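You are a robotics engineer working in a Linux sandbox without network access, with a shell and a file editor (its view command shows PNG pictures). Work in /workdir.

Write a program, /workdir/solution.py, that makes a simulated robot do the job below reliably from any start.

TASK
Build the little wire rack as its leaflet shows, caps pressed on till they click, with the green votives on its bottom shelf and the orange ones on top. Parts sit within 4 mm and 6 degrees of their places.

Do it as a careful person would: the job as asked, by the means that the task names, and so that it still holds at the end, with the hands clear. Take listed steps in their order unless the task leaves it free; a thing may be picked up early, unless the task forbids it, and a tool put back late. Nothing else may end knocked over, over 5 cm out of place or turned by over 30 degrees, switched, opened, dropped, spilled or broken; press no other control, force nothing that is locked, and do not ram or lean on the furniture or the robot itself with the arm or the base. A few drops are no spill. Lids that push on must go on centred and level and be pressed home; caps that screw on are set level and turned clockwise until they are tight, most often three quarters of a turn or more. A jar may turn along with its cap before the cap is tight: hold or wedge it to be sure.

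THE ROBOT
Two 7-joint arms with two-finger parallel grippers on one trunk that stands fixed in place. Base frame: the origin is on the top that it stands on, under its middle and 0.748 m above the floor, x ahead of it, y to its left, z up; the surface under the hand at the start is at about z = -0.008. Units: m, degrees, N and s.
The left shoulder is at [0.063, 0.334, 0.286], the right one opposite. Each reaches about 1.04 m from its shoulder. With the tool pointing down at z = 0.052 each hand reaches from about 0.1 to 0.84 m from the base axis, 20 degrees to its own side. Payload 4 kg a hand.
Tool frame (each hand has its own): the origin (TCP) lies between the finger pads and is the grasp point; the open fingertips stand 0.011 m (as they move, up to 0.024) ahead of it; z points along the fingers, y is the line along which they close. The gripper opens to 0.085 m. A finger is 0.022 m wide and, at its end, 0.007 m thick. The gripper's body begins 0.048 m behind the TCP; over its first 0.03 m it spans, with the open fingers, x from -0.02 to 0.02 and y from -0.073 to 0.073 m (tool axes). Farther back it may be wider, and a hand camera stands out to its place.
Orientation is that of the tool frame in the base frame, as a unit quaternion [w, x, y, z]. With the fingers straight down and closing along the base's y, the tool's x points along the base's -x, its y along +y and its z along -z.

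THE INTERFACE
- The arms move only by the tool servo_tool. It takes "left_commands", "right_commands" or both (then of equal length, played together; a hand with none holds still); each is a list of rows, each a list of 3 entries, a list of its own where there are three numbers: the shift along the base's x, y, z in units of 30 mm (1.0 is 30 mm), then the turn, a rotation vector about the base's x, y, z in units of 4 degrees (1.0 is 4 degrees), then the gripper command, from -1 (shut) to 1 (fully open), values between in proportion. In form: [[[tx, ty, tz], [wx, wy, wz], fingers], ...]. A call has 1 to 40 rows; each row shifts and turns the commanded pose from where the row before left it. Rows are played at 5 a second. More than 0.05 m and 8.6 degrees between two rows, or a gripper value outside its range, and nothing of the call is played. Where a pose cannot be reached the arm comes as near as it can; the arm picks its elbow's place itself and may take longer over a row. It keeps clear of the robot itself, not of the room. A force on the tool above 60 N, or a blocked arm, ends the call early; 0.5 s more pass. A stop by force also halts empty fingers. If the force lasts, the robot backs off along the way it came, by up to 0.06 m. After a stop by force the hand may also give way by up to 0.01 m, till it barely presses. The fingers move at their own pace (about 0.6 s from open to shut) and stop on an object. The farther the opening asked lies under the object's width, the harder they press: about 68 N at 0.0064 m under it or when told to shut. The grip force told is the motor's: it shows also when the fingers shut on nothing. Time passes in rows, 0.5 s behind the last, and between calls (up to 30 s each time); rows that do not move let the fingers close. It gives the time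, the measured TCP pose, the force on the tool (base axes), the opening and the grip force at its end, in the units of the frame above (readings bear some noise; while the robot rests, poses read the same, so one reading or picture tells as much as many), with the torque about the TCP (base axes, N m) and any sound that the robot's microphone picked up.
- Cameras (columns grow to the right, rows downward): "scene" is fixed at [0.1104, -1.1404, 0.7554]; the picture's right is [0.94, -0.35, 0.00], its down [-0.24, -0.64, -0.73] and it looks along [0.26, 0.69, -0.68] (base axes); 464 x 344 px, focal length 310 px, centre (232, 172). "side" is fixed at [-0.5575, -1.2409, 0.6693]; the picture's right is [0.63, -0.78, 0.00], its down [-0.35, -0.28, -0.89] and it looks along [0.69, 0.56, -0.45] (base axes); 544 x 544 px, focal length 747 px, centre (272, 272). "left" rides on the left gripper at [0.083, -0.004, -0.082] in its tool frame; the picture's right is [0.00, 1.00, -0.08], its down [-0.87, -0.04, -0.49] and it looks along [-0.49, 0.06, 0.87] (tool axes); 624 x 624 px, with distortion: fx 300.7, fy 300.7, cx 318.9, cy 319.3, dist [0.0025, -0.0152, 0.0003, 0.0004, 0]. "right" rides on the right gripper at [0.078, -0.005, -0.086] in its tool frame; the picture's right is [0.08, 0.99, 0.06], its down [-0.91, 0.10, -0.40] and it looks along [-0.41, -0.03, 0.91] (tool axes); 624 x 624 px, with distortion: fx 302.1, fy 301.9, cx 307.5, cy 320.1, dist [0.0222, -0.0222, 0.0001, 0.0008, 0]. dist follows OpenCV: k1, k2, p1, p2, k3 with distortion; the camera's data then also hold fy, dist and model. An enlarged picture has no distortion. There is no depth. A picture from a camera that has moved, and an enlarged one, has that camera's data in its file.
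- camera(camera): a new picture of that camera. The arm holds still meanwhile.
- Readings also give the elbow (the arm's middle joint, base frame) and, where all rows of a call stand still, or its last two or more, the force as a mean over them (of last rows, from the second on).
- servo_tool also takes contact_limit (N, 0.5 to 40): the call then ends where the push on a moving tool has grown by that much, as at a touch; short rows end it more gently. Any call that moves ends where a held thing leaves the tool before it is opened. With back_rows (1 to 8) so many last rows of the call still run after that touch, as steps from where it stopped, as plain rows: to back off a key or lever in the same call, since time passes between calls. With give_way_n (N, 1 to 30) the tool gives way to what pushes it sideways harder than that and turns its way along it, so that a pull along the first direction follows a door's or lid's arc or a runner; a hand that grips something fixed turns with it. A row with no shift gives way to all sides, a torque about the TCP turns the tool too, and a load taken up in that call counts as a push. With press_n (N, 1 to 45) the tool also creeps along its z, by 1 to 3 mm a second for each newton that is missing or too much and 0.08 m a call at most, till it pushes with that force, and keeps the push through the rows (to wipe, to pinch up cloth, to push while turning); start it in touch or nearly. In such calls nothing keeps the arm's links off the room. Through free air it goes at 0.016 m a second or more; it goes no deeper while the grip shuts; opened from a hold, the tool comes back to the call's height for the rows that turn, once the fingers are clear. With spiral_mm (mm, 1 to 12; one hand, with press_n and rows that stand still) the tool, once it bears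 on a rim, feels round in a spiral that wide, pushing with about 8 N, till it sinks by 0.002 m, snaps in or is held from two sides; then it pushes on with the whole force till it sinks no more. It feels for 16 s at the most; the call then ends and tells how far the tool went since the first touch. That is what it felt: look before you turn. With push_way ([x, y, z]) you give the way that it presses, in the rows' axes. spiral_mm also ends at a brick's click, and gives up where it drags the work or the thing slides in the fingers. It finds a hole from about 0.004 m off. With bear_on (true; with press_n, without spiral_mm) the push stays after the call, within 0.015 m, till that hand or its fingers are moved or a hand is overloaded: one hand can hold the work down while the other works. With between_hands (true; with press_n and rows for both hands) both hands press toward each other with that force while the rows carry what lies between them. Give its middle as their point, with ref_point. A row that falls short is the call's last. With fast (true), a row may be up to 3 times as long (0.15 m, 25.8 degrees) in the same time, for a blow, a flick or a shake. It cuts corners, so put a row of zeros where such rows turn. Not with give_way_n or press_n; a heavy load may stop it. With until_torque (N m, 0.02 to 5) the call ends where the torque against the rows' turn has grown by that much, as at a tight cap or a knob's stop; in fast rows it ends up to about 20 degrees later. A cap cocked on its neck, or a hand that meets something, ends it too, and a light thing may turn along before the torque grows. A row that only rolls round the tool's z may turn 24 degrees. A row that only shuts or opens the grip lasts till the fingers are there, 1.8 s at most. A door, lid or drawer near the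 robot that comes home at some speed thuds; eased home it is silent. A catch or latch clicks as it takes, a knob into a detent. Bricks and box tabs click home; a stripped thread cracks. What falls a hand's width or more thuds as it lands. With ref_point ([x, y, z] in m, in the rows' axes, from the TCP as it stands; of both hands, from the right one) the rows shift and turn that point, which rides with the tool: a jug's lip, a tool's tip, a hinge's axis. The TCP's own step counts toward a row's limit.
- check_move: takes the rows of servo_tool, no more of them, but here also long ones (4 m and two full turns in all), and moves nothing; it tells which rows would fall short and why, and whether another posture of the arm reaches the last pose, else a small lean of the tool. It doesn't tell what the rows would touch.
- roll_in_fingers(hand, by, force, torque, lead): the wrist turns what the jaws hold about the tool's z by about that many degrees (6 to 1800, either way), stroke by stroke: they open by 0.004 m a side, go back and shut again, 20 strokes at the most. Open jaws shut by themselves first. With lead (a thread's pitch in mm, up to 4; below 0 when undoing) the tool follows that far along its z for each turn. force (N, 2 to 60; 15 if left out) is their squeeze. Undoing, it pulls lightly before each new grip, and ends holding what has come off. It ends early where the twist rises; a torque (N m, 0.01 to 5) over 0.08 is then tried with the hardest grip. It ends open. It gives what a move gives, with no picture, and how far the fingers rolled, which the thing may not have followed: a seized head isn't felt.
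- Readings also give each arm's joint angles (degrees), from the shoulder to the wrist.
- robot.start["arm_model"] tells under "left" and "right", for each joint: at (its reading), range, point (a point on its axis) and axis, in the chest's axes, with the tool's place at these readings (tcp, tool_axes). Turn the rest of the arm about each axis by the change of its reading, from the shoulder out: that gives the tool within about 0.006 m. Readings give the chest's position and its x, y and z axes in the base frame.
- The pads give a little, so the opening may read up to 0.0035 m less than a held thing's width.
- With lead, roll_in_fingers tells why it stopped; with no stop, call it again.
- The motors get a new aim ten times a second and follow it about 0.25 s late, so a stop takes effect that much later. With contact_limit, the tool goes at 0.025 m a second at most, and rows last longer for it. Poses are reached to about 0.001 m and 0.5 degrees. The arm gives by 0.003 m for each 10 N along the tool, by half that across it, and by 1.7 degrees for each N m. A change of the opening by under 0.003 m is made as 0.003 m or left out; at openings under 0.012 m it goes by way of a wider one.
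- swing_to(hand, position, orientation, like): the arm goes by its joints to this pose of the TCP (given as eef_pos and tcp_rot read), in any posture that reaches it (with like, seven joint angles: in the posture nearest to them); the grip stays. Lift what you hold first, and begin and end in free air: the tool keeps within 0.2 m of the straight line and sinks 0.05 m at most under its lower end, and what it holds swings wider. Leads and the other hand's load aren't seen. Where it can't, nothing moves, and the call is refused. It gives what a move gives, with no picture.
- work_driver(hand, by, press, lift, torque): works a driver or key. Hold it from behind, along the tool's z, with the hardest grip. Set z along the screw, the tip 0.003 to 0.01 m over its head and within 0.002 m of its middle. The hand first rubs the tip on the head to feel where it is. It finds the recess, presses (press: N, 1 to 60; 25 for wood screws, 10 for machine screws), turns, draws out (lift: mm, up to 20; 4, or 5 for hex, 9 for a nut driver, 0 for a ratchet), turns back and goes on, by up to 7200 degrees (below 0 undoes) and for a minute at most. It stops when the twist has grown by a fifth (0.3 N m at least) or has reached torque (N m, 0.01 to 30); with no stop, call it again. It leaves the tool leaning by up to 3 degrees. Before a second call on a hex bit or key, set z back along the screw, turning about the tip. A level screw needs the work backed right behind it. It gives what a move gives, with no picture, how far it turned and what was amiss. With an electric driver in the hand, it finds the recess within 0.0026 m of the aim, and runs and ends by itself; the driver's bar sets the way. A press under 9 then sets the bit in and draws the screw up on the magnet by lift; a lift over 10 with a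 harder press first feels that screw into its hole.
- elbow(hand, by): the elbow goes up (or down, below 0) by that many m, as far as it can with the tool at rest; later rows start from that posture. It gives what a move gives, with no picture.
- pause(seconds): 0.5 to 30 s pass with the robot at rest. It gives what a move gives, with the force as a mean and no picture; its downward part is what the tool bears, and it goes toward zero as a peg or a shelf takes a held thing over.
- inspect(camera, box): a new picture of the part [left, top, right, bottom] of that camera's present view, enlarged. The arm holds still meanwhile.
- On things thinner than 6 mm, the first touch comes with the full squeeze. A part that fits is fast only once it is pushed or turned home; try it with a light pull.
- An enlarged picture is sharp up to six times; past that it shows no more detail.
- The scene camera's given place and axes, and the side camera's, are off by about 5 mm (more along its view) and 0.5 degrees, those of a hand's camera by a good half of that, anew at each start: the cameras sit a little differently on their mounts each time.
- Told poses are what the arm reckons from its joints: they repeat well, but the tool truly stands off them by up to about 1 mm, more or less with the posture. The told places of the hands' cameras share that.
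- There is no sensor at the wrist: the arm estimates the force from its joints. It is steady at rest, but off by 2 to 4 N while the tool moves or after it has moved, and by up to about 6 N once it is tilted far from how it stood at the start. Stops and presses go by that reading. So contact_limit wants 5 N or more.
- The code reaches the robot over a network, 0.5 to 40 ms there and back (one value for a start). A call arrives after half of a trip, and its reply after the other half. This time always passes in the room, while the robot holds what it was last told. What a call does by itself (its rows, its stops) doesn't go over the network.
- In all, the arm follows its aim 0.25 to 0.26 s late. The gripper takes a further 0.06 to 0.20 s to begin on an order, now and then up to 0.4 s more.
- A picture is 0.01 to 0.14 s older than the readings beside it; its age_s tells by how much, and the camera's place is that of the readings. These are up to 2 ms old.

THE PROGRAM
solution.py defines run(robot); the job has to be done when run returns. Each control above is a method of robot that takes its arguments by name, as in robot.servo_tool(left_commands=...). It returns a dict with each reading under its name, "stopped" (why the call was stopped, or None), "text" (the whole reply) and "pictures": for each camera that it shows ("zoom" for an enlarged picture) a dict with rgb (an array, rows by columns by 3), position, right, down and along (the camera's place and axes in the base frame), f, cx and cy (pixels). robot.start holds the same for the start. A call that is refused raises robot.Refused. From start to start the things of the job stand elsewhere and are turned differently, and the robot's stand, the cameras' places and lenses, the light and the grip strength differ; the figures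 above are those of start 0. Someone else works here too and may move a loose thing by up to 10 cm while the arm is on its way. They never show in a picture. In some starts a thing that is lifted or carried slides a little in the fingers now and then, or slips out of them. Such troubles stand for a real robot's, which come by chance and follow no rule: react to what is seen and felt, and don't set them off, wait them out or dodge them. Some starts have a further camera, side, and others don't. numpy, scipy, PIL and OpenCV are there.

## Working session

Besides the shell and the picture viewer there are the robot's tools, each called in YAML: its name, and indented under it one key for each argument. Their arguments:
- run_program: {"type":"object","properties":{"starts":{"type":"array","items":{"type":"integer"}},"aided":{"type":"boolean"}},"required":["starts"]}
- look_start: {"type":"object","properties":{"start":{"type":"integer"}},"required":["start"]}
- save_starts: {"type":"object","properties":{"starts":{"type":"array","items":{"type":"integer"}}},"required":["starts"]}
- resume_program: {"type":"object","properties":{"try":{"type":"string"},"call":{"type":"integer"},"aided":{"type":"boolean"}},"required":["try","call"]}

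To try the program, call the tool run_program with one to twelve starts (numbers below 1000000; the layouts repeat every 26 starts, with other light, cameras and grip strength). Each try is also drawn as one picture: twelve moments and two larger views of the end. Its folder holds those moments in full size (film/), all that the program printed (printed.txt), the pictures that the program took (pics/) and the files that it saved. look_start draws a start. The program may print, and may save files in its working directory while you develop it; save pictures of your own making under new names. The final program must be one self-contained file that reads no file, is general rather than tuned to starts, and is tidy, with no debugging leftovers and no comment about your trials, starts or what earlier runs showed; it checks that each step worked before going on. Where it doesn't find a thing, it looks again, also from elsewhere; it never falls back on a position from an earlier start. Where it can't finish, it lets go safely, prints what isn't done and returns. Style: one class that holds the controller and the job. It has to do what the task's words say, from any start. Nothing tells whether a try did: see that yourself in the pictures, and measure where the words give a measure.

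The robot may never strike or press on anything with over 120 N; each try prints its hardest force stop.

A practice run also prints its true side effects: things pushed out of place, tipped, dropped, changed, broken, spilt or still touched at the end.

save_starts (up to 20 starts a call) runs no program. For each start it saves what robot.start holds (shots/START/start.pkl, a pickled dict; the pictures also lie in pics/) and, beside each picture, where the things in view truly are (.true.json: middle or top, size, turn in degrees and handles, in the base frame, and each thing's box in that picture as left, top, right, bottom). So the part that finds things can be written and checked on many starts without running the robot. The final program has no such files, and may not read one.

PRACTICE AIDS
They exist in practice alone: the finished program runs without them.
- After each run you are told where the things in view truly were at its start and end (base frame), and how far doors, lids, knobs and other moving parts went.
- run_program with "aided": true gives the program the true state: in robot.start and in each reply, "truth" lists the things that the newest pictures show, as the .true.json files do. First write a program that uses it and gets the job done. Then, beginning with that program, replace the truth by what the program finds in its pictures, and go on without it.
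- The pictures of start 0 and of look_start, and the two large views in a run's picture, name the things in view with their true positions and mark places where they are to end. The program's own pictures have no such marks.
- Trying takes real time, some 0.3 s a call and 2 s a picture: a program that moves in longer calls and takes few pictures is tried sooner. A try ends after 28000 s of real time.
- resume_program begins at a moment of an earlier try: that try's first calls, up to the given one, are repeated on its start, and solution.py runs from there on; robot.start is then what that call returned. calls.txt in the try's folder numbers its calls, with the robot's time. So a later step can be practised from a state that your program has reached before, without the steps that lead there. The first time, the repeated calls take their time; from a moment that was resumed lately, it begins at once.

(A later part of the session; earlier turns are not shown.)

```bash
cd /workdir && cat src/e_find.py
```

```text
# ---------------------------------------------------------------- finding parts on the table
# An area is (x from, y from, x to, y to). Maps of it have x along their columns and y along their rows.

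TABLE = np.array([-0.12, -0.95, 0.85, 0.6])
GRAIN, CELL = 0.8 * MM, 0.07
ALONG = np.arange(-105, 106)
LEANING = rot(60 * DEG * X)


def area_around(point, half=0.25):
    return TABLE if point is None else point[[0, 1, 0, 1]] + (-half, -half, half, half)


def laid_flat(view, area, height, grain=GRAIN, slant=1.3):
    """What the view shows of a level plane: its place in the area's map, its colours and where they hold."""
    eye = view.pose[:3, 3]
    rows, columns = view.hidden.shape
    corners = (np.array([(0, 0), (columns, 0), (0, rows), (columns, rows)]) - view.centre) / view.f
    rays = np.c_[corners, np.ones(4)] @ view.pose[:3, :3].T
    spread = eye[:2] + (eye[2] - height) * np.clip(rays[:, :2] / np.maximum(-rays[:, 2:], 0.05), -slant, slant)
    low, high = ((np.clip([spread.min(0), spread.max(0)], area[:2], area[2:]) - area[:2]) / grain).astype(int)
    if min(high - low) < 8 or eye[2] < height:
        return None
    origin = np.append(area[:2] + low * grain, height)
    lens = np.array([[view.f, 0, view.centre[0]], [0, view.f, view.centre[1]], [0, 0, 1]])
    warp = lens @ view.pose[:3, :3].T @ np.c_[grain * X, grain * Y, origin - eye]
    rgb, seen = (cv2.warpPerspective(image, warp, tuple(high - low), flags=cv2.WARP_INVERSE_MAP | way)
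                 for image, way in ((view.rgb, cv2.INTER_LINEAR), (1 - view.hidden, cv2.INTER_NEAREST)))
    return np.s_[low[1]:high[1], low[0]:high[0]], rgb, cv2.erode(seen, np.ones((7, 7), np.uint8))


def map_size(area, grain=GRAIN):
    return int((area[3] - area[1]) / grain) + 1, int((area[2] - area[0]) / grain) + 1


def level_edges(views, area, height, slant=1.3):
    """The mean edge field of the views on a level plane: only edges at that height add up."""
    total, count = np.zeros((*map_size(area), 2), np.float32), np.full(map_size(area), 0.5, np.float32)
    for window, rgb, seen in filter(None, (laid_flat(view, area, height, GRAIN, slant) for view in views)):
        for top in range(0, len(rgb), 256):
            band = np.s_[top:top + 256]
            total[window][band] += edge_field(tone_of(rgb[band]), 0.05) * seen[band, :, None]
        count[window] += seen
    total /= count[..., None]
    return total


def ring_map(field, radii):
    span = int(max(radii) / GRAIN) + 2
    v, u = np.mgrid[-span:span + 1, -span:span + 1]
    band = sum(np.maximum(1 - abs(np.hypot(u, v) - radius / GRAIN), 0) for radius in radii)
    return sum(cv2.filter2D(plane, -1, band * wave(2 * np.arctan2(v, u)) / band.sum())
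               for plane, wave in zip(cv2.split(field), (np.cos, np.sin)))


def peaks(score, count, spacing):
    """The pixels of the highest scores, at least the spacing apart."""
    score, found = score.copy(), []
    for _ in range(count):
        _, top, _, spot = cv2.minMaxLoc(score)
        if top > 0.06:
            found.append(np.array(spot, float))
            cv2.circle(score, spot, int(spacing), 0, -1)
    return found


def shelf_guesses(score, kind):
    """Pixels and headings at which all four corners of a shelf lie on rings."""
    yaws = np.arange(0, 2 * np.pi, 0.4 * DEG)
    corners = np.array([mark.offset[0] + 1j * mark.offset[1] for mark in kind.marks]) / GRAIN * np.exp(1j * yaws)[:, None]
    widened, found = cv2.dilate(score, np.ones((3, 3), np.uint8)), []
    for (u, v), first in itertools.product(peaks(score, 30, 12), (0, 1)):
        spots = u + 1j * v + corners - corners[:, first:first + 1]
        total = np.sqrt(np.maximum(sample(widened, np.dstack([spots.real, spots.imag])), 0)).sum(1)
        middle = spots[total.argmax()].mean()
        found.append((total.max(), np.array([middle.real, middle.imag]), yaws[total.argmax()]))
    return [guess[1:] for guess in sorted(found, key=lambda guess: -guess[0])[:20]]


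def rail_guesses(field, count):
    """Pixels and headings of straight bars that stand alone and end after a rail's length."""
    small = cv2.split(cv2.resize(field, None, fx=1 / 3, fy=1 / 3, interpolation=cv2.INTER_AREA))
    v, u = np.mgrid[-36:37, -36:37] * 2.4
    best, heading = np.zeros_like(small[0]), np.zeros_like(small[0])
    for yaw in np.arange(0, np.pi, 2.5 * DEG):
        along, across = abs(u * np.cos(yaw) + v * np.sin(yaw)), abs(v * np.cos(yaw) - u * np.sin(yaw))
        line = np.clip(2 - across / 2, 0, 1)
        bar, ends, sides = line * (along < 58), line * (abs(along - 75) < 9), (abs(across - 9) < 4) * (along < 58)
        score = cv2.filter2D(-float(np.cos(2 * yaw)) * small[0] - float(np.sin(2 * yaw)) * small[1], -1,
                             bar / bar.sum() - 0.5 * ends / ends.sum() - 0.7 * sides / sides.sum())
        heading[score > best] = yaw
        best = np.maximum(best, score)
    return [(3 * spot + 1, heading[int(spot[1]), int(spot[0])] + turn)
            for spot in peaks(best, count // 2, 7) for turn in (0, np.pi)]


def ring_colour(view, pose, height, radius, side=0):
    """The colour along a level ring on the part: all round, or on its near (1) or far (-1) side."""
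    eye = apply(inverse(pose), view.pose[:3, 3]) * side
    angles = np.arctan2(eye[1], eye[0]) + np.linspace(-1, 1, 25) * (0.5 if side else 3)
    ring = apply(pose, [radius * bearing(angle) + height * Z for angle in angles])
    return np.median(sample(view.rgb, project(view, ring)[None])[0], axis=0) + 4.0


def darkness(view, middle, inner, outer):
    """How dark it is on a ring round the middle, against a wider ring (radii in mm)."""
    return 1 - ring_colour(view, frame(middle), 0, inner * MM).sum() / ring_colour(view, frame(middle), 0, outer * MM).sum()


def looks_black(view, middle):
    return darkness(view, middle, 7.5, 26) > 0.15


def looks_domed(view, pose):
    """Whether a cap's black top shows there, and not its bore."""
    return looks_black(view, apply(pose, 0.02 * Z)) and darkness(view, apply(pose, 0.022 * Z), 2, 7.5) < 0.3


def redness(view, votive, pose):
    """How much redder than green a votive's glass is, against its white wax: about 0.9 if orange, -0.2 if green."""
    height, outer, inner = votive.rings
    glass = (ring_colour(view, pose, height, (outer + inner) / 2) * ring_colour(view, pose, 0.7 * height, 0.97 * outer, 1)
             * ring_colour(view, pose, 0.9 * height, inner, -1)) / ring_colour(view, pose, 0.8 * height, 0.3 * inner) ** 3
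    return np.log(glass[0] / glass[1])


def best_views(views, point):
    showing = [view for view in views if in_sight(view, project(view, [point]), 15)[0]]
    return sorted(showing, key=lambda view: apart(view.pose[:3, 3], point))[:4]


def examine(views, kind, pose):
    """Check a guess in the views that show it best; gives the part, with how well it matches."""
    sightings, turn = [], 2 * DEG * (kind.name == "rail")
    for mark in kind.waiting:
        showing = best_views(views, apply(pose, mark.offset + mark.shape.at.mean(0)))
        sightings.append([seen for view in showing if (kind.name != "cap" or looks_domed(view, pose))
                          and (seen := sight(view, mark, pose, 10 * MM if turn else 3 * MM, (0, 0, turn)))])
    clear = [seen for group in sightings for seen in group if seen.match > 0.3]
    if turn and clear:
        pose = frame(pose[:3, 3], max(clear, key=lambda seen: seen.match).pose[:3, :3])
    if clear:
        pose = settle(pose, clear, [5 * MM, 5 * MM, 0.5 * MM, 0, 0, 2 * DEG], noise=0.5 * MM)
    fill = [0.15] * (min(len(views), 2) if len(sightings) == 1 else 1)
    matches = [sorted([seen.match * agrees(seen, pose, 3 * MM) for seen in group] + fill)[-len(fill):] for group in sightings]
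    part = Record(kind=kind, pose=pose, sightings=sightings, match=np.mean(matches))
    if kind.name == "votive":
        part.redness = np.median([redness(view, kind, pose) for view in showing] or 0)
    return part


def vacant(part, others):
    middle = apply(part.pose, [part.kind.rings[0] / 2 * Z])
    return clearance(middle, blocks_of(*others)) > 4 * MM


def margin(part):
    return part.match - part.kind.chance


def likeliest(candidates, known):
    """The candidates that lie neither in a known part nor in a better candidate; the best come first."""
    found = []
    for part in sorted(candidates, key=margin, reverse=True):
        found += [part] if vacant(part, known + found) else []
    return found


def spot(views, kind, area, table, known, tries=30):
    """The parts of a kind that stand in the area, other than the known ones; the best matches come first."""
    height, *radii = kind.rings
    field = level_edges(views, area, table + kind.rests + height)
    if not radii:
        guesses = rail_guesses(field, tries)
    elif len(kind.marks) > 1:
        guesses = shelf_guesses(ring_map(field, radii), kind)
    else:
        guesses = [(pixel, 0) for pixel in peaks(ring_map(field, radii), tries, radii[0] / GRAIN)]
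    checked = []
    for pixel, yaw in guesses:
        pose = upright(np.append(area[:2] + pixel * GRAIN, table + kind.rests), yaw)
        new = not radii or all(apart(pose[:3, 3], part.pose[:3, 3]) > 5 * MM for part in checked)
        if new and vacant(Record(kind=kind, pose=pose), known):
            checked.append(examine(views, kind, pose))
    return likeliest(checked, known)


def holder_of(views, post, scale):
    """The square block that a post stands on, or None."""
    mark, = make_marks(([], oblong(-HOLDER, -HOLDER, HOLDER, HOLDER, 0)), scale)
    tries = [sight(view, mark, upright(post.pose[:3, 3], yaw), 0.036, (0, 0, 2 * DEG))
             for view in best_views(views, post.pose[:3, 3])[:2] for yaw in np.arange(0, 90, 3) * DEG]
    for seen in sorted((seen for seen in tries if seen and seen.match > 0.45), key=lambda seen: -seen.match):
        pose = frame(at_height(seen.eye, seen.point, post.pose[2, 3]), seen.pose[:3, :3])
        return block(pose, -post.kind.rests, 0, [HOLDER * scale * MM] * 2)
    return None


def tumbled(kind, tilts):
    """Axes for a part in all headings at each of the tilts, close enough that its ends are never far off."""
    for tilt in np.multiply(tilts, DEG):
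        count = int(np.sin(tilt) * 2 * np.pi * kind.size / (3 * MM)) + 1
        yield from (rot(yaw * Z) @ rot(tilt * X) for yaw in np.arange(count) * 2 * np.pi / count)


def resting(kind, ground, axes):
    """The pose of a fallen part that lies with its middle over a point of the ground."""
    return frame(ground - axes @ kind.middle * (1, 1, 0) - (kind.sparse.at @ axes[2]).min() * Z, axes)


def guesses_near(view, kind, ground, tilts):
    """The poses of a fallen part on a cell of the ground that look likeliest in one view, each with its match."""
    per_metre = view.f / apply(inverse(view.pose), ground + 0.02 * Z)[2]
    pixel, half = project(view, ground + 0.02 * Z), (CELL + 1.6 * kind.size) * per_metre
    window, found = crop(view, pixel - half, pixel + half, int(min(kind.size / 28, MM) * per_metre + 0.5) or 1), []
    window.field, window.per_metre = cv2.blur(edge_field(window.tone), (3, 3)), per_metre * window.f / view.f
    for axes in tumbled(kind, tilts):
        pose = resting(kind, ground, axes)
        for match, guess in best_shifts(window, kind.sparse, pose, 0.65 * CELL, 1):
            middle = at_height(view.pose[:3, 3], apply(guess, kind.middle), apply(pose, kind.middle)[2])
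            if kind.name != "cap" or looks_black(view, middle):
                found.append((match, frame(middle - axes @ kind.middle, axes)))
    return sorted(found, key=lambda guess: -guess[0])[:16]


def confirm(views, kind, pose, propped):
    """Fit a guess from the first view to all the views, as it lies or propped up on something; gives the part."""
    middle = apply(pose, kind.middle)
    way = views[0].pose[:3, 3] - middle
    rough = [window for view in views if (window := window_on(view, kind.sparse, pose, 0.025, min(kind.size / 28, MM)))]
    pose = max((shifted(pose, way * higher * MM / way[2]) for higher in range(0, 1 + 36 * propped, 2)),
               key=lambda pose: edge_match(kind.sparse, pose, rough))
    slack = np.array([5 * MM, 5 * MM, 5 * MM * propped, 10 * DEG * propped, 10 * DEG * propped, 10 * DEG])
    pivot = inverse(pose) @ frame(apply(pose, kind.middle))
    pose = fit_edges(kind.sparse, pose, rough, slack, (3, 3, 2, 1.2), pivot)
    fine = [window for view in views if (window := window_on(view, kind.whole, pose, 3 * MM))]
    pose = fit_edges(kind.whole, pose, fine, slack, (2, 1.2), pivot)
    matches = sorted([edge_match(kind.whole, pose, [window]) for window in fine] + [0.15])
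    possible = (apply(pose, kind.middle)[2] > middle[2] - 2 * MM
                and (kind.name != "cap" or all(looks_black(view, apply(pose, kind.middle)) for view in views[:2])))
    return Record(kind=kind, pose=pose, match=np.mean(matches[-2:]) * possible - 0.04 * propped)


def seek(views, kind, area, height, tilts):
    """Fallen parts of a kind in the area, on ground of that height and at about one of these tilts."""
    if "post" in kind.name:
        return list(paired_posts([ends for view in views for ends in post_guesses(view, kind, area, height + 0.015)], kind, height))
    cells = []
    for x, y in itertools.product(np.arange(*area[::2], CELL), np.arange(*area[1::2], CELL)):
        ground = np.array([x + CELL / 2, y + CELL / 2, height])
        cells += [(view, guesses) for view in best_views(views, ground)[:1] if (guesses := guesses_near(view, kind, ground, tilts))]
    return [confirm([view] + without(best_views(views, apply(pose, kind.middle)), view)[:2], kind, pose, propped)
            for view, guesses in sorted(cells, key=lambda cell: -cell[1][0][0])[:20]
            for match, pose in guesses if match > 0.75 * guesses[0][0] for propped in (False, True)]


def saturated(contrast, floor):
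    return contrast ** 2 / (contrast ** 2 + floor ** 2)


def post_signs(tone, seen):
    """What tells a post that lies along the rows of a map: steps and dark lines across it, and streaks along it."""
    band = cv2.blur(tone, (1, 9))
    steps = saturated(cv2.morphologyEx(band, cv2.MORPH_GRADIENT, np.ones((1, 3))), 0.07)
    lines = cv2.dilate(saturated(cv2.morphologyEx(band, cv2.MORPH_BLACKHAT, np.ones((1, 5))), 0.05), np.ones((1, 3)))
    streaks = cv2.blur(saturated(cv2.Sobel(cv2.blur(tone, (11, 1)), -1, 0, 1), 0.4), (1, 15))
    return cv2.merge([sign * seen for sign in (steps, lines, streaks)])


def post_pattern(length, half):
    """The weights of these signs along a post of that length (mm) whose tip is half pixels from its middle."""
    z = (ALONG / half + 1) * length / 2
    to_end, to_groove = (abs(z[:, None] - marks).min(1) for marks in ((0, length - PIN, length), grooves(length)))
    on = (z > 0) & (z < length)
    ends, lines, smooth, beyond, on = (part / part.sum() for part in (
        to_end < 1, to_groove < 0.9, on & (to_end > 2.5) & (to_groove > 2.5), ~on & (to_end < 12), on))
    return np.c_[0.25 * ends - 0.5 * smooth, 0.3 * lines, 0.35 * on - 0.15 * beyond].ravel()


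def post_guesses(view, kind, area, height):
    """Lying posts as one view shows them on a level plane: sightings of the heel and the tip of each."""
    if not (flat := laid_flat(view, area, height, slant=0.85)):
        return []
    (rows, columns), rgb, seen = flat
    tone, size, guesses = np.log(rgb.mean(2, np.float32) + 16), int(np.hypot(*seen.shape)) + 80, []
    halves = np.outer((1, -1), np.arange(0.82, 1.15, 0.02)).ravel() * kind.size / GRAIN
    patterns = np.float32([post_pattern(kind.length, half) for half in halves])
    for degrees in range(0, 180, 2):
        warp = cv2.getRotationMatrix2D((0, 0), degrees, 1)
        warp[:, 2] = (size - warp[:, :2] @ seen.shape[::-1]) / 2
        signs = post_signs(*(cv2.warpAffine(image, warp, (size, size)) for image in (tone, seen)))
        rough = cv2.blur(cv2.transform(signs, np.array([(-1.0, 2.0, 1.0)])), (int(kind.length), 1))
        v, u = 2 * np.array(np.divmod(np.argsort(rough[::2, ::2], axis=None)[-1500:], (size + 1) // 2))
        u, v = np.r_[u, u + 1], np.r_[v, v]
        scores = sample(signs, np.c_[u, v][:, None] + np.outer(ALONG, (1, 0))).reshape(len(v), -1) @ patterns.T
        _, match, _, (pattern, best) = cv2.minMaxLoc(scores)
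        ends = (u[best], v[best]) + np.outer((-1, 1), (halves[pattern], 0))
        ends = area[:2] + ((ends - warp[:, 2]) @ warp[:, :2] + (columns.start, rows.start)) * GRAIN
        guesses.append([Record(point=np.append(end, height), eye=view.pose[:3, 3], match=match) for end in ends])
    return [ends for ends in sorted(guesses, key=lambda ends: -ends[0].match)[:20] if ends[0].match > 0.35]


def paired_posts(guesses, kind, ground):
    """The lying posts on which guesses from several views agree. What these show is a post's upper side."""
    pairs = []
    for a, b in itertools.combinations(guesses, 2):
        ends, gaps = zip(*map(meeting, a, b))
        if apart(a[0].eye, b[0].eye) > 0.08 and max(*gaps, abs(np.linalg.norm(ends[1] - ends[0]) - 2 * kind.size)) < 4 * MM:
            pairs.append(((a[0].match + b[0].match) / 2, np.array(ends)))
    for match, ends in pairs:
        heel, tip = np.mean([other for score, other in pairs if score > 0.8 * match and apart(other, ends).max() < 7 * MM], axis=0)
        middle, way, radius = (heel + tip) / 2 - 5 * MM * Z, tip - heel, kind.rings[1]
        if middle[2] < ground + radius + 3.5 * MM:
            middle[2], way[2] = ground + radius, 0
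        axes = unit([np.cross(Z, way), np.cross(way, np.cross(Z, way)), way]).T
        yield Record(kind=kind, pose=frame(middle - axes @ kind.middle, axes), match=match)


def gauge(views, area, table):
    """The kit's scale and the table's height, from collars that show in more than one view."""
    shelf = make_kit(1.0)["shelf"]
    collar, sightings, height = Record(shape=shelf.marks[0].shape, offset=np.zeros(3)), [], table + COLLAR * MM
    for view in views:
        around = view.pose[[0, 1, 0, 1], 3] + (-0.4, -0.4, 0.4, 0.4)
        for pixel in peaks(ring_map(level_edges([view], around, height), (10 * MM, 5.45 * MM)), 6, 12):
            seen = sight(view, collar, frame(np.append(around[:2] + pixel * GRAIN, height)), 2 * MM)
            seen = seen and sight(view, collar, seen.pose, MM)
            if seen and seen.match > 0.5:
                sightings.append(seen)
    votes = []
    for a, b in itertools.combinations(sightings, 2):
        base, gap = b.eye - a.eye, (a.point - a.eye) - (b.point - b.eye)
        if np.linalg.norm(base) > 0.08:
            scale = base @ gap / (gap @ gap)
            if abs(scale - 1) < 0.2 and np.linalg.norm(base - scale * gap) < 4 * MM:
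                votes.append((scale, a.eye[2] + scale * (a.point[2] - a.eye[2] - COLLAR * MM)))
    return np.median(votes, axis=0) if len(votes) >= 3 else None


def regauge(shelves):
    """The factor by which the scale is off, and the table's height, from the corners of whole shelves."""
    factors, heights = [], []
    for shelf in shelves:
        corners = []
        for mark, group in zip(shelf.kind.marks, shelf.sightings):
            group = [seen for seen in group if seen.match > 0.4 and agrees(seen, shelf.pose, 4 * MM)]
            if len(group) > 1:
                pose = settle(shelf.pose, group, [5 * MM] * 3 + [0] * 3, noise=0.3 * MM)
                corners.append((apply(pose, mark.offset), mark.offset))
                heights.append(pose[2, 3])
        factors += [apart(a, b) / apart(p, q) for (a, p), (b, q) in itertools.combinations(corners, 2)
                    if apart(p, q) > 0.15]
    return (np.median(factors), np.median(heights)) if factors else None


def seen_from(plane, view):
    return amended(view, pose=inverse(plane) @ view.pose)


def printed_points(views, area):
    """Points of print that two views share, on boards that lean back from the robot."""
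    plane, extent = frame(0.6 * X, rot(-90 * DEG * Z) @ LEANING), np.array([-area[3], -0.15, -area[1], 0.4])
    sift, shots, points = cv2.SIFT_create(1200, contrastThreshold=0.015), [], [np.zeros((0, 3))]
    for view in views:
        if view.pose[0, 3] > 0.4 and (flat := laid_flat(seen_from(plane, view), extent, 0, 1.5 * MM, 3)):
            keys, codes = sift.detectAndCompute(*flat[1:])
            if len(keys) > 10:
                spots = extent[:2] + (cv2.KeyPoint_convert(keys) + (flat[0][1].start, flat[0][0].start)) * 1.5 * MM
                eye = view.pose[:3, 3]
                shots.append((eye, unit(apply(plane, np.c_[spots, 0 * spots[:, 0]]) - eye), codes))
    for (a, rays_a, codes_a), (b, rays_b, codes_b) in itertools.combinations(shots, 2):
        for best, second in cv2.BFMatcher().knnMatch(codes_a, codes_b, 2):
            if best.distance < 0.8 * second.distance:
                rays = np.c_[rays_a[best.queryIdx], -rays_b[best.trainIdx]]
                lengths = np.linalg.lstsq(rays, b - a, rcond=None)[0]
                if np.linalg.norm(rays @ lengths - (b - a)) < 3 * MM:
                    points.append(a + lengths[0] * rays[:, 0])
    return np.vstack(points)


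def leaflets(views, area, table):
    """The room that the leaflets take: slabs through planes full of print, as wide as their side edges show."""
    points, found = printed_points(views, area) - table * Z, []
    points = points[(points[:, 2] > 0.01) & (points[:, 2] < 0.3)]
    while len(points) > 25:
        planes = []
        for yaw in np.arange(-130, -50, 0.5) * DEG:
            axes = rot(yaw * Z) @ LEANING
            depths = np.sort(points @ axes[:, 2])
            counts = np.searchsorted(depths, depths + 4 * MM) - np.arange(len(depths))
            planes.append((counts.max(), yaw, depths[counts.argmax()] + 2 * MM, axes))
        count, _, depth, axes = max(planes)
        if count < 25:
            break
        plane = frame(depth / axes[0, 2] * X, axes)
        along, _, off = apply(inverse(plane), points).T
        inked = np.sort(along[abs(off) < 3 * MM])
        counts = np.searchsorted(inked, inked + 0.44) - np.arange(len(inked))
        first, last = np.percentile(inked[counts.argmax():][:counts.max()], (2, 98))
        extent = np.array([last - 0.5, 0.01, first + 0.5, 0.22])
        plane = shifted(plane, table * Z)
        upright_edges = level_edges([seen_from(plane, view) for view in views], extent, 0, 3)[..., 0].mean(0)
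        left, right = np.meshgrid(*[extent[0] + GRAIN * np.arange(len(upright_edges))] * 2)
        score = (upright_edges + upright_edges[:, None]) * (left < first) * (right > last) * (abs(right - left - 0.42) < 0.05)
        left, right = (left.flat[score.argmax()], right.flat[score.argmax()]) if score.max() > 0.6 else (first, last)
        slab = plane @ frame(((left + right) / 2, 0, -0.055), rot(-90 * DEG * X))
        found.append(block(slab, 0, 0.32, ((right - left) / 2 + 5 * MM, 0.06)))
        points = points[(along < left - 0.05) | (along > right + 0.05)]
    return found
```

```bash
cd /workdir && cat src/f_arm.py; sed -n 1,250p src/g_job.py
```

```text
# ---------------------------------------------------------------- the arms
# Postures keep the elbow up, over the line from the shoulder to the wrist. Angles are in radians.

UPPER, FORE, WRIST = 0.4208, 0.3143, 0.3095
LOWEST, HIGHEST = np.array([(-165, -115, -1, 14, -91, -112, -160), (165, 115, 1, 144, 91, 112, 160)]) * DEG
HOVER, LIFT = 0.06, 0.035


def pointing(yaw, tilt=0.0):
    """The axes of a tool that points down with its camera toward the yaw, tilted about the line it closes along."""
    return rot(yaw * Z) @ rot(tilt * Y) * (1, -1, -1)


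def backed(tool, by=HOVER):
    return shifted(tool, -by * tool[:3, 2])


def hovering(tool, by=HOVER):
    """Where a laden hand waits: back along the tool, so that its camera sees the place, and clear of it."""
    return shifted(backed(tool, by), max(0.045 + by * tool[2, 2], 0) * Z)


def posture(hand, tool):
    reach = apply(tool, -WRIST * Z) - hand.shoulder
    turn = np.arctan2(reach[1], reach[0])
    bend = np.arccos(np.clip((reach @ reach - UPPER ** 2 - FORE ** 2) / (2 * UPPER * FORE), -1, 1))
    lean = np.arctan2(np.hypot(*reach[:2]), reach[2]) - np.arctan2(FORE * np.sin(bend), UPPER + FORE * np.cos(bend))
    wrist = (rot(turn * Z) @ rot((lean + bend) * Y)).T @ tool[:3, :3] * (-1, -1, 1)
    roll = wrap(np.arctan2(wrist[1, 2], wrist[0, 2]), np.pi)
    wrist = rot(-roll * Z) @ wrist
    return np.array([turn, lean, 0, bend, roll, np.arctan2(wrist[0, 2], wrist[2, 2]), np.arctan2(wrist[1, 0], wrist[1, 1])])


def links(hand, angles):
    """The frames of the upper arm, the forearm and the tool."""
    turn, lean, _, bend, roll, pitch, spin = angles
    upper = frame(hand.shoulder, rot(turn * Z) @ rot(lean * Y))
    fore = upper @ frame(UPPER * Z, rot(bend * Y))
    return upper, fore, fore @ frame(FORE * Z, rot(roll * Z) @ rot(pitch * Y)) @ upright(WRIST * Z, spin + np.pi)


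def strain(hand, tool):
    """How awkward the pose is for the arm; infinite if it is out of reach."""
    angles = posture(hand, tool)
    if (angles < LOWEST).any() or (angles > HIGHEST).any():
        return np.inf
    bend, roll, _, spin = angles[3:] / DEG
    return 0.8 * ((bend - 80) / 63) ** 8 + 0.5 * (roll / 90) ** 2 + 0.6 * (spin / 160) ** 4


def raised(hand, tool, height):
    """The pose lifted to that height, and drawn in as far as the arm's reach demands."""
    tool = shifted(tool, max(height - tool[2, 3], 0) * Z)
    reach = apply(tool, -WRIST * Z) - hand.shoulder
    excess = np.hypot(*reach[:2]) - np.sqrt(max(0.712 ** 2 - reach[2] ** 2, 0.01))
    return shifted(tool, -max(excess, 0) * unit(reach * (1, 1, 0)))


def climb(hand, tool, height, step=0.04):
    count = max(int(np.ceil((height - tool[2, 3]) / step)), 1)
    return [raised(hand, tool, z) for z in np.linspace(tool[2, 3], height, count + 1)[1:]]


def sweep(hand, start, end):
    """The poses that the tool passes when the arm goes by its joints."""
    first, last = posture(hand, start), posture(hand, end)
    count = int((abs(last - first) / (4, 4, 4, 6, 10, 10, 12)).max() / DEG) + 2
    return [links(hand, angles)[2] for angles in np.linspace(first, last, count)]


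def column_blocks(hand):
    foot = frame(hand.shoulder * (1, 1, 0))
    return [block(foot, -0.02, 0.004, (0.053, 0.053)), block(foot, 0, 0.29, rounding=0.056)]


def arm_blocks(hand, tool):
    upper, fore, _ = links(hand, posture(hand, tool))
    return [block(upper, 0, UPPER + 0.05, rounding=0.06), block(fore, 0, FORE + 0.05, rounding=0.06),
            block(tool, -WRIST, 0.025, rounding=0.11), *column_blocks(hand)]


@functools.lru_cache(16)
def hand_cover(opening):
    balls = []
    for index, hull in enumerate(hand_hulls(opening)):
        spacing, radius = (9 * MM, 0) if index < 6 else (14 * MM, 4 * MM)
        counts = [int(np.linalg.norm(hull[7] - hull[7 - corner]) / spacing) + 2 for corner in (4, 2, 1)]
        grid = np.stack(np.meshgrid(*(np.linspace(0, 1, count) for count in counts)), -1).reshape(-1, 3)
        grid = grid[(grid % 1 == 0).any(1)]
        weights = abs(1 - np.array(list(itertools.product((0, 1), repeat=3))) - grid[:, None]).prod(2)
        balls.append(np.c_[weights @ hull, np.full(len(grid), radius)])
    return np.vstack(balls)


def hand_balls(opening, kind=None, hold=None):
    """Small balls that cover the hand and what it holds: their places in the tool frame, and their radii.

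    A fallen part counts as a little smaller than it is, since it may lie against things.
    """
    balls = hand_cover(opening)
    if kind:
        radius = 0 if kind.waiting else -6 * MM
        balls = np.vstack([balls, np.insert(apply(hold, kind.whole.at[::4]), 3, radius, axis=1)])
    return balls[:, :3], balls[:, 3]


def room(hand, tool, balls, blocks, enough):
    """The least gap between the arm in this pose and the blocks, or between its hand and the arm itself."""
    upper, fore, _ = links(hand, posture(hand, tool))
    bones = [apply(link, np.outer(np.linspace(*span, 9), Z))
             for link, span in ((upper, (0.08, UPPER)), (fore, (0, FORE)), (tool, (-WRIST, -0.15)))]
    own = column_blocks(hand) + [block(upper, 0, UPPER, rounding=0.045)]
    return min(clearance(np.vstack(bones), blocks, 0.052, enough), clearance(apply(tool, balls[0]), blocks + own, balls[1], enough))


def handy_turns(kind, grip, pose):
    """The turns of a part with which the fingers come from above and close along a level line."""
    ups = pose[2] @ kind.spins @ grip.pose
    return list(kind.spins[(abs(ups[:, 1]) < kind.lean) & (ups[:, 2] < -0.4)])


def takes(kind, grip):
    """Whether the hand's body stays clear of the part in this grip."""
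    points, radii = hand_balls(grip.opening)
    return clearance(apply(grip.pose, points[radii > 0]), blocks_of(Record(kind=kind, pose=np.eye(4)))) > 3 * MM


def station_cost(hand, tool, empty, laden, blocks, table):
    """How awkward it is to work in this pose: to come and go along the tool and straight up."""
    heights = apply(tool, empty[0])[:, 2] - table
    headroom = heights[empty[1] > 0].min()
    if heights.min() < -MM or headroom < 0.01:
        return np.inf
    cost = max(strain(hand, pose) for pose in (tool, backed(tool), hovering(tool)))
    if cost == np.inf:
        return cost
    stops = [(backed(tool, by), empty) for by in (0, HOVER / 2)]
    stops += [(pose, laden) for pose in (hovering(tool), shifted(tool, LIFT * Z), *climb(hand, backed(tool), 0.3, 0.06))]
    gap = min(15 * MM, headroom - 0.01)
    for pose, balls in stops:
        gap = room(hand, pose, balls, blocks, gap)
        if gap < 0:
            return np.inf
    return cost + 4 * (1 - gap / (15 * MM)) ** 2 + 15 * max(0.09 - headroom, 0)


def route(hand, start, goal, balls, blocks, table):
    """A low way to the goal that keeps clear: poses to rise through, to swing to and to sink through."""
    best, least = None, np.inf
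    for height in np.arange(max(min(start[2, 3], goal[2, 3], 0.45), 0.2), 0.5, 0.035):
        up, down = climb(hand, start, height), [goal] + climb(hand, goal, height)
        first, last = posture(hand, up[-1]), posture(hand, down[-1])
        halfway = links(hand, (first + last) / 2)[2]
        wide = frame(hand.shoulder * (1, 1, 0) + 0.45 * bearing((first[0] + last[0]) / 2) + height * Z, halfway[:3, :3])
        for detour, via in enumerate(([halfway] * int(abs(first - last)[:6].max() > 70 * DEG), [raised(hand, wide, height)])):
            cost, gap, stops = height + 0.05 * detour, 0.04, [up[-1], *via, down[-1]]
            if cost + 4 * MM / gap >= least or detour and strain(hand, via[0]) == np.inf:
                continue
            for tool in (pose for leg in zip(stops, stops[1:]) for pose in sweep(hand, *leg)):
                gap = min(gap, apply(tool, balls[0])[:, 2].min() - table - 0.11)
                gap = room(hand, tool, balls, blocks, gap) if gap > 0 else gap
            if gap > 0 and cost + 4 * MM / gap < least:
                best, least = (up, stops[1:], down[-2::-1]), cost + 4 * MM / gap
    return best


# ---------------------------------------------------------------- the job

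ROUNDS = {"right": [(-10, 0), (-55, 0), (-95, 0), (-50, 1), (-24, 1), (2, 1), (28, 1), (32, 0)],
          "left": [(-2, 0), (-8, 1), (-35, 1), (-40, 0)]}
PARKED = {"right": -85, "left": 35}
SET_DOWN = Record(depth=0.0, leeway=0.01, marks=[])


class Setback(Exception):
    """Something has not worked as meant."""


class RackBuilder:
    def __init__(self, robot):
        self.robot = robot
        self.hands = [Record(name=name, side=side, shoulder=np.array([0.06, -0.33 * side, 0.2857]), opening=0.085,
                             load=None, grip=None, hold=None, parked=False) for name, side in (("right", 1), ("left", -1))]
        self.clicked, self.scans = False, 0
        self.note(robot.start)
        for hand in self.hands:
            picture = robot.start["pictures"][hand.name]
            hand.lens = picture["rgb"], picture["f"], (picture["cx"], picture["cy"])
            hand.mount = hand.told_mount = inverse(hand.tool) @ self.camera_pose(picture)
        self.table, self.ground, self.scale, self.kit, self.steps = -0.005, None, None, None, None
        self.rack, self.loose, self.fitted, self.holders, self.phantoms = None, [], [], [], []
        self.fixtures = [block(frame((0.03, 0, 0)), 0, 0.14, rounding=0.058), block(frame((-0.17, 0, 0)), 0, 1, (0.23, 0.04))]

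    # ------------------------------------------------------------ moving

    def note(self, reply):
        for hand in self.hands:
            if hand.name + "_eef_pos" in reply:
                axes = Rotation.from_quat(np.roll(reply[hand.name + "_tcp_rot"], -1)).as_matrix()
                hand.tool = frame(reply[hand.name + "_eef_pos"], axes)
                hand.force, hand.width = np.array(reply[hand.name + "_ft_force"]), reply[hand.name + "_gripper_width"]
        self.clicked |= any(sound in str(reply.get("heard")) for sound in ("snap", "click"))

    def call(self, control, **arguments):
        reply = getattr(self.robot, control)(**arguments)
        self.note(reply)
        for hand in self.hands:
            if hand.load:
                hand.load.pose = hand.tool @ hand.hold
                if hand.width < hand.opening + MM:
                    name, hand.load = hand.load.kind.name, None
                    raise Setback(f"a {name} slipped out of the fingers")
        return reply

    def move(self, hand, *poses, step=0.03, rest=2, **limits):
        """Go straight through the poses; tells whether that went without a stop."""
        fingers, rows = min(hand.opening / 0.0425 - 1, 1.0), []
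        for last, pose in zip((hand.tool, *poses), poses):
            shift, turn = (pose - last)[:3, 3], rotvec(pose[:3, :3] @ last[:3, :3].T) / DEG
            count = int(max(np.linalg.norm(shift) / step, np.linalg.norm(turn) / 4)) + 1
            rows += [[(shift / count / 0.03).tolist(), (turn / count / 4).tolist(), fingers]] * count
        rows += [[[0, 0, 0], [0, 0, 0], fingers]] * rest
        return not any(self.call("servo_tool", **{hand.name + "_commands": rows[first:first + 40]}, **limits)["stopped"]
                       for first in range(0, len(rows), 40))

    def touch_down(self, hand, height):
        """Sink gently, to that height at most; tells whether the hand met something."""
        return not self.move(hand, shifted(hand.tool, (height - hand.tool[2, 3]) * Z), step=1.2 * MM, contact_limit=6)

    def set_fingers(self, hand, opening):
        if opening != hand.opening:
            hand.opening = opening
            self.move(hand, rest=3)

    def swing(self, hand, tool):
        """Go by the joints, or row by row where that is refused; tells whether that went without a stop."""
        angles = posture(hand, tool) / DEG * (hand.side, 1, 1, 1, -hand.side, 1, -hand.side)
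        try:
            return not self.call("swing_to", hand=hand.name, position=tool[:3, 3].tolist(), like=angles.tolist(),
                                 orientation=np.roll(Rotation.from_matrix(tool[:3, :3]).as_quat(), 1).tolist())["stopped"]
        except self.robot.Refused:
            return self.move(hand, *sweep(hand, hand.tool, tool))

    def other(self, hand):
        return self.hands[hand is self.hands[0]]

    def obstacles(self, *ignored):
        return self.fixtures + self.holders + blocks_of(*without(self.loose + self.fitted, *ignored))

    def fly(self, hand, goal):
        other = self.other(hand)
        balls = hand_balls(hand.width, hand.load and hand.load.kind, hand.hold)
        way = route(hand, hand.tool, goal, balls, self.obstacles(hand.load) + arm_blocks(other, other.tool), self.table)
        if way is None:
            raise Setback(f"the {hand.name} arm has no clear way")
        up, swings, down = way
        hand.parked = False
        if not (self.move(hand, *up, step=0.045, rest=0) and all(self.swing(hand, pose) for pose in swings)
                and self.move(hand, *down) and np.linalg.norm((hand.tool - goal)[:3, 3]) < 0.01):
            raise Setback(f"the {hand.name} arm was stopped on its way")

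    @staticmethod
    def lookout(hand, degrees, radius, height, tilt=0.0):
        position = hand.shoulder * (1, 1, 0) + radius * bearing(degrees * DEG) + height * Z
        return frame(position, pointing(degrees * DEG, tilt))

    def parking(self, hand):
        return self.lookout(hand, PARKED[hand.name], 0.34, 0.42)

    def park(self, hand):
        if not hand.parked:
            self.fly(hand, self.parking(hand))
            hand.parked = True

    def travel(self, hand, goal):
        self.park(self.other(hand))
        self.fly(hand, goal)

    # ------------------------------------------------------------ looking

    @staticmethod
    def camera_pose(picture):
        left, _, right = np.linalg.svd(np.array([picture["right"], picture["down"], picture["along"]]).T)
        return frame(picture["position"], left @ right)

    def picture(self, hand, box):
        picture = self.call("inspect", camera=hand.name, box=[int(edge) for edge in box])["pictures"]["zoom"]
        hand.tool = self.camera_pose(picture) @ inverse(hand.told_mount)
        return make_view(hand, picture["rgb"], picture["f"], (picture["cx"] - 0.5, picture["cy"] - 0.5))

    def zoom(self, hand, shape, pose, margin):
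        """An enlarged view of the shape; None if too little of it is in sight."""
        wide = make_view(hand, *hand.lens)
        points, pixels, _ = outline(shape, pose, wide)
        if len(points) < max(12, 0.2 * len(shape.at)):
            return None
        low, high, size = pixels.min(0), pixels.max(0), len(wide.hidden)
        depth = np.median(apply(inverse(wide.pose) @ pose, points)[:, 2])
        half = int(np.clip(max(high - low) / 2 + margin * wide.f / depth + 6, size / 12, size / 2))
        middle = np.clip((low + high) // 2, half, size - half)
        return self.picture(hand, [*(middle - half), *(middle + half)])

    def calibrate(self, hand):
        """Find how the camera sits on the hand, from its view of the open finger pads."""
        wide, views = make_view(hand, *hand.lens), []
        for pad in apply(hand.tool, np.array([(3, 45, -5), (3, -45, -5)]) * MM):
            half = int(0.03 * wide.f / apply(inverse(wide.pose), pad)[2])
            middle = np.clip(project(wide, pad).astype(int), half, len(wide.hidden) - half)
            views.append(self.picture(hand, [*(middle - half), *(middle + half)]))
            views[-1].pose, views[-1].hidden[:] = hand.told_mount, 0
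        tool = find_tool(views)
        if tool is not None:
            hand.mount = inverse(tool) @ hand.told_mount

    def scan(self, around=None):
        """Sharp views of the table, or only around a point; each time from somewhat different places."""
        views, turn = [], (0, 11, -11)[self.scans % 3]
        self.scans += 1
        stops = [(hand, self.lookout(hand, degrees + turn, 0.31 + 0.19 * far, 0.34, -5 * DEG * far))
                 for hand in self.hands for degrees, far in ROUNDS[hand.name]]
        if around is not None:
            nearest = np.argsort([apart(apply(tool, 0.08 * X), around) for _, tool in stops])[:4]
            stops = [stops[index] for index in sorted(nearest)]
        for hand, tool in stops:
            with contextlib.suppress(Setback):
                self.travel(hand, tool)
                if hand.mount is hand.told_mount and hand.width > 0.084:
                    self.calibrate(hand)
                views.append(stitched([self.picture(hand, (u, v, u + 224, v + 224))
                                       for v in (0, 200) for u in (0, 200, 400)]))
        return views

    def size_up(self, views):
        """Learn the kit's scale, the table's height and where the leaflets and the wall behind them stand."""
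        rough = gauge(views, TABLE, self.table)
        fine = rough is not None and regauge(spot(views, make_kit(rough[0])["shelf"], TABLE, rough[1], [])[:2])
        if fine:
            self.scale, self.table = rough[0] * fine[0], fine[1]
            self.kit, self.steps = make_kit(self.scale), make_steps(self.scale)
            boards = leaflets(views, TABLE, self.table)
            self.fixtures += boards + [block(upright(board.pose[:3, 3], yaw_of(board.pose)) @ frame(0.28 * Y), -1, 1, (1.5, 0.2))
                                       for board in boards[:1]]

    def missing(self, name):
        return COUNTS[name] - sum(part.kind.name == name for part in self.loose + self.fitted)

    def note_holder(self, views, part):
        """The blocks that posts and rails wait on stay in the way after these have left them."""
        k, rests = self.scale * MM, part.kind.rests
        if not rests or abs(part.pose[2, 3] - self.table - rests) > 3 * MM:
            return
        if part.kind.name == "rail":
            self.holders.append(block(part.pose @ frame(20 * k * Y), -rests, LEG * k, (81 * k, 36 * k)))
            return
        if clearance(part.pose[None, :3, 3], self.holders) > 4 * MM:
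            self.holders.append(holder_of(views, part, self.scale) or block(part.pose, -rests, 0, rounding=0.02))
        self.holders.append(block(part.pose, 0, STUD * k, rounding=5 * MM))

    def candidates(self, views, kind, around):
        """What may be the missing parts of a kind: standing as at the start or, once work has begun, anyhow."""
        area, known = area_around(around), self.loose + self.fitted
        found = spot(views, kind, area, self.table, known)
        if not self.rack or sum(margin(part) > 0.15 for part in found) >= self.missing(kind.name):
            return found
        step = next(step for step in self.steps if len(step.done) < len(step.places))
        deck, top = (self.rack.pose @ step.places[0])[2, 3], area_around(self.rack.pose[:3, 3], 0.14)
        for where, level in (area, self.table + BLOCK * self.scale * MM * (not kind.rests)), (top, deck):
            found += spot(views, amended(kind, waiting=kind.marks), where, level - kind.rests, known)
        for where, level in ((area, self.table), (top, deck)) if kind.fallen else ():
            found += seek(views, kind.fallen, where, level, (90, 180) if around is None else range(15, 181, 15))
        return found

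    def credible(self, part, last):
        """Weigh a candidate by where the lost part was last and by earlier tries; tells whether it can be that part."""
        middle = apply(part.pose, part.kind.rings[0] / 2 * Z)
        part.match -= 0.05 * sum(apart(part.pose[:3, 3], point) < 0.008 for point in self.phantoms)
        if last is not None and apart(middle, last[:3, 3]) < 0.04 and part.pose[:3, 2] @ last[:3, 2] > 0.7:
            part.match += 0.08 * (not part.kind.waiting)
        return clearance(middle[None], self.fixtures) > -5 * MM and (part.kind.waiting or margin(part) > 0)

    def survey(self, last=None):
        """Find the parts whose places are unknown: first around a lost part's last pose, then all over the table."""
        near = None if last is None else last[:3, 3]
        for around, needed in (near, 0.04), (None, 0), (near, -0.04), (None, -0.08):
            views = self.scan(around)
            if not self.kit:
                self.size_up(views)
            for names in LOOK_ALIKES if self.kit else ():
                found = [part for name in filter(self.missing, names)
                         for part in self.candidates(views, self.kit[name], around) if self.credible(part, last)]
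                for part in likeliest(found, self.loose + self.fitted):
                    if self.missing(part.kind.name) and margin(part) > needed:
                        self.loose.append(part)
                        self.note_holder(views, part)
            del views
            if not any(map(self.missing, COUNTS)):
                return

    def find_again(self, lost):
        """Seek a part anew, along with those that stood in one holder with it."""
        self.loose = [part for part in without(self.loose, lost)
                      if not (part.kind.rests and lost.kind.rests and apart(part.pose[:3, 3], lost.pose[:3, 3]) < 0.1)]
        self.survey(lost.pose)

    def measure(self, hand, marks, pose, reach, slack, needed=1):
        """Sight the marks of a thing near the pose; gives its true pose, or None if too few of them show."""
        sightings = []
        for mark in marks:
            view = self.zoom(hand, mark.shape, pose @ frame(mark.offset), reach)
            seen = view and sight(view, mark, pose, reach, slack[3:] * (len(marks) == 1))
            if seen and seen.match > 0.35:
                sightings.append(seen)
        return consensus(pose, sightings, slack, needed)
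```

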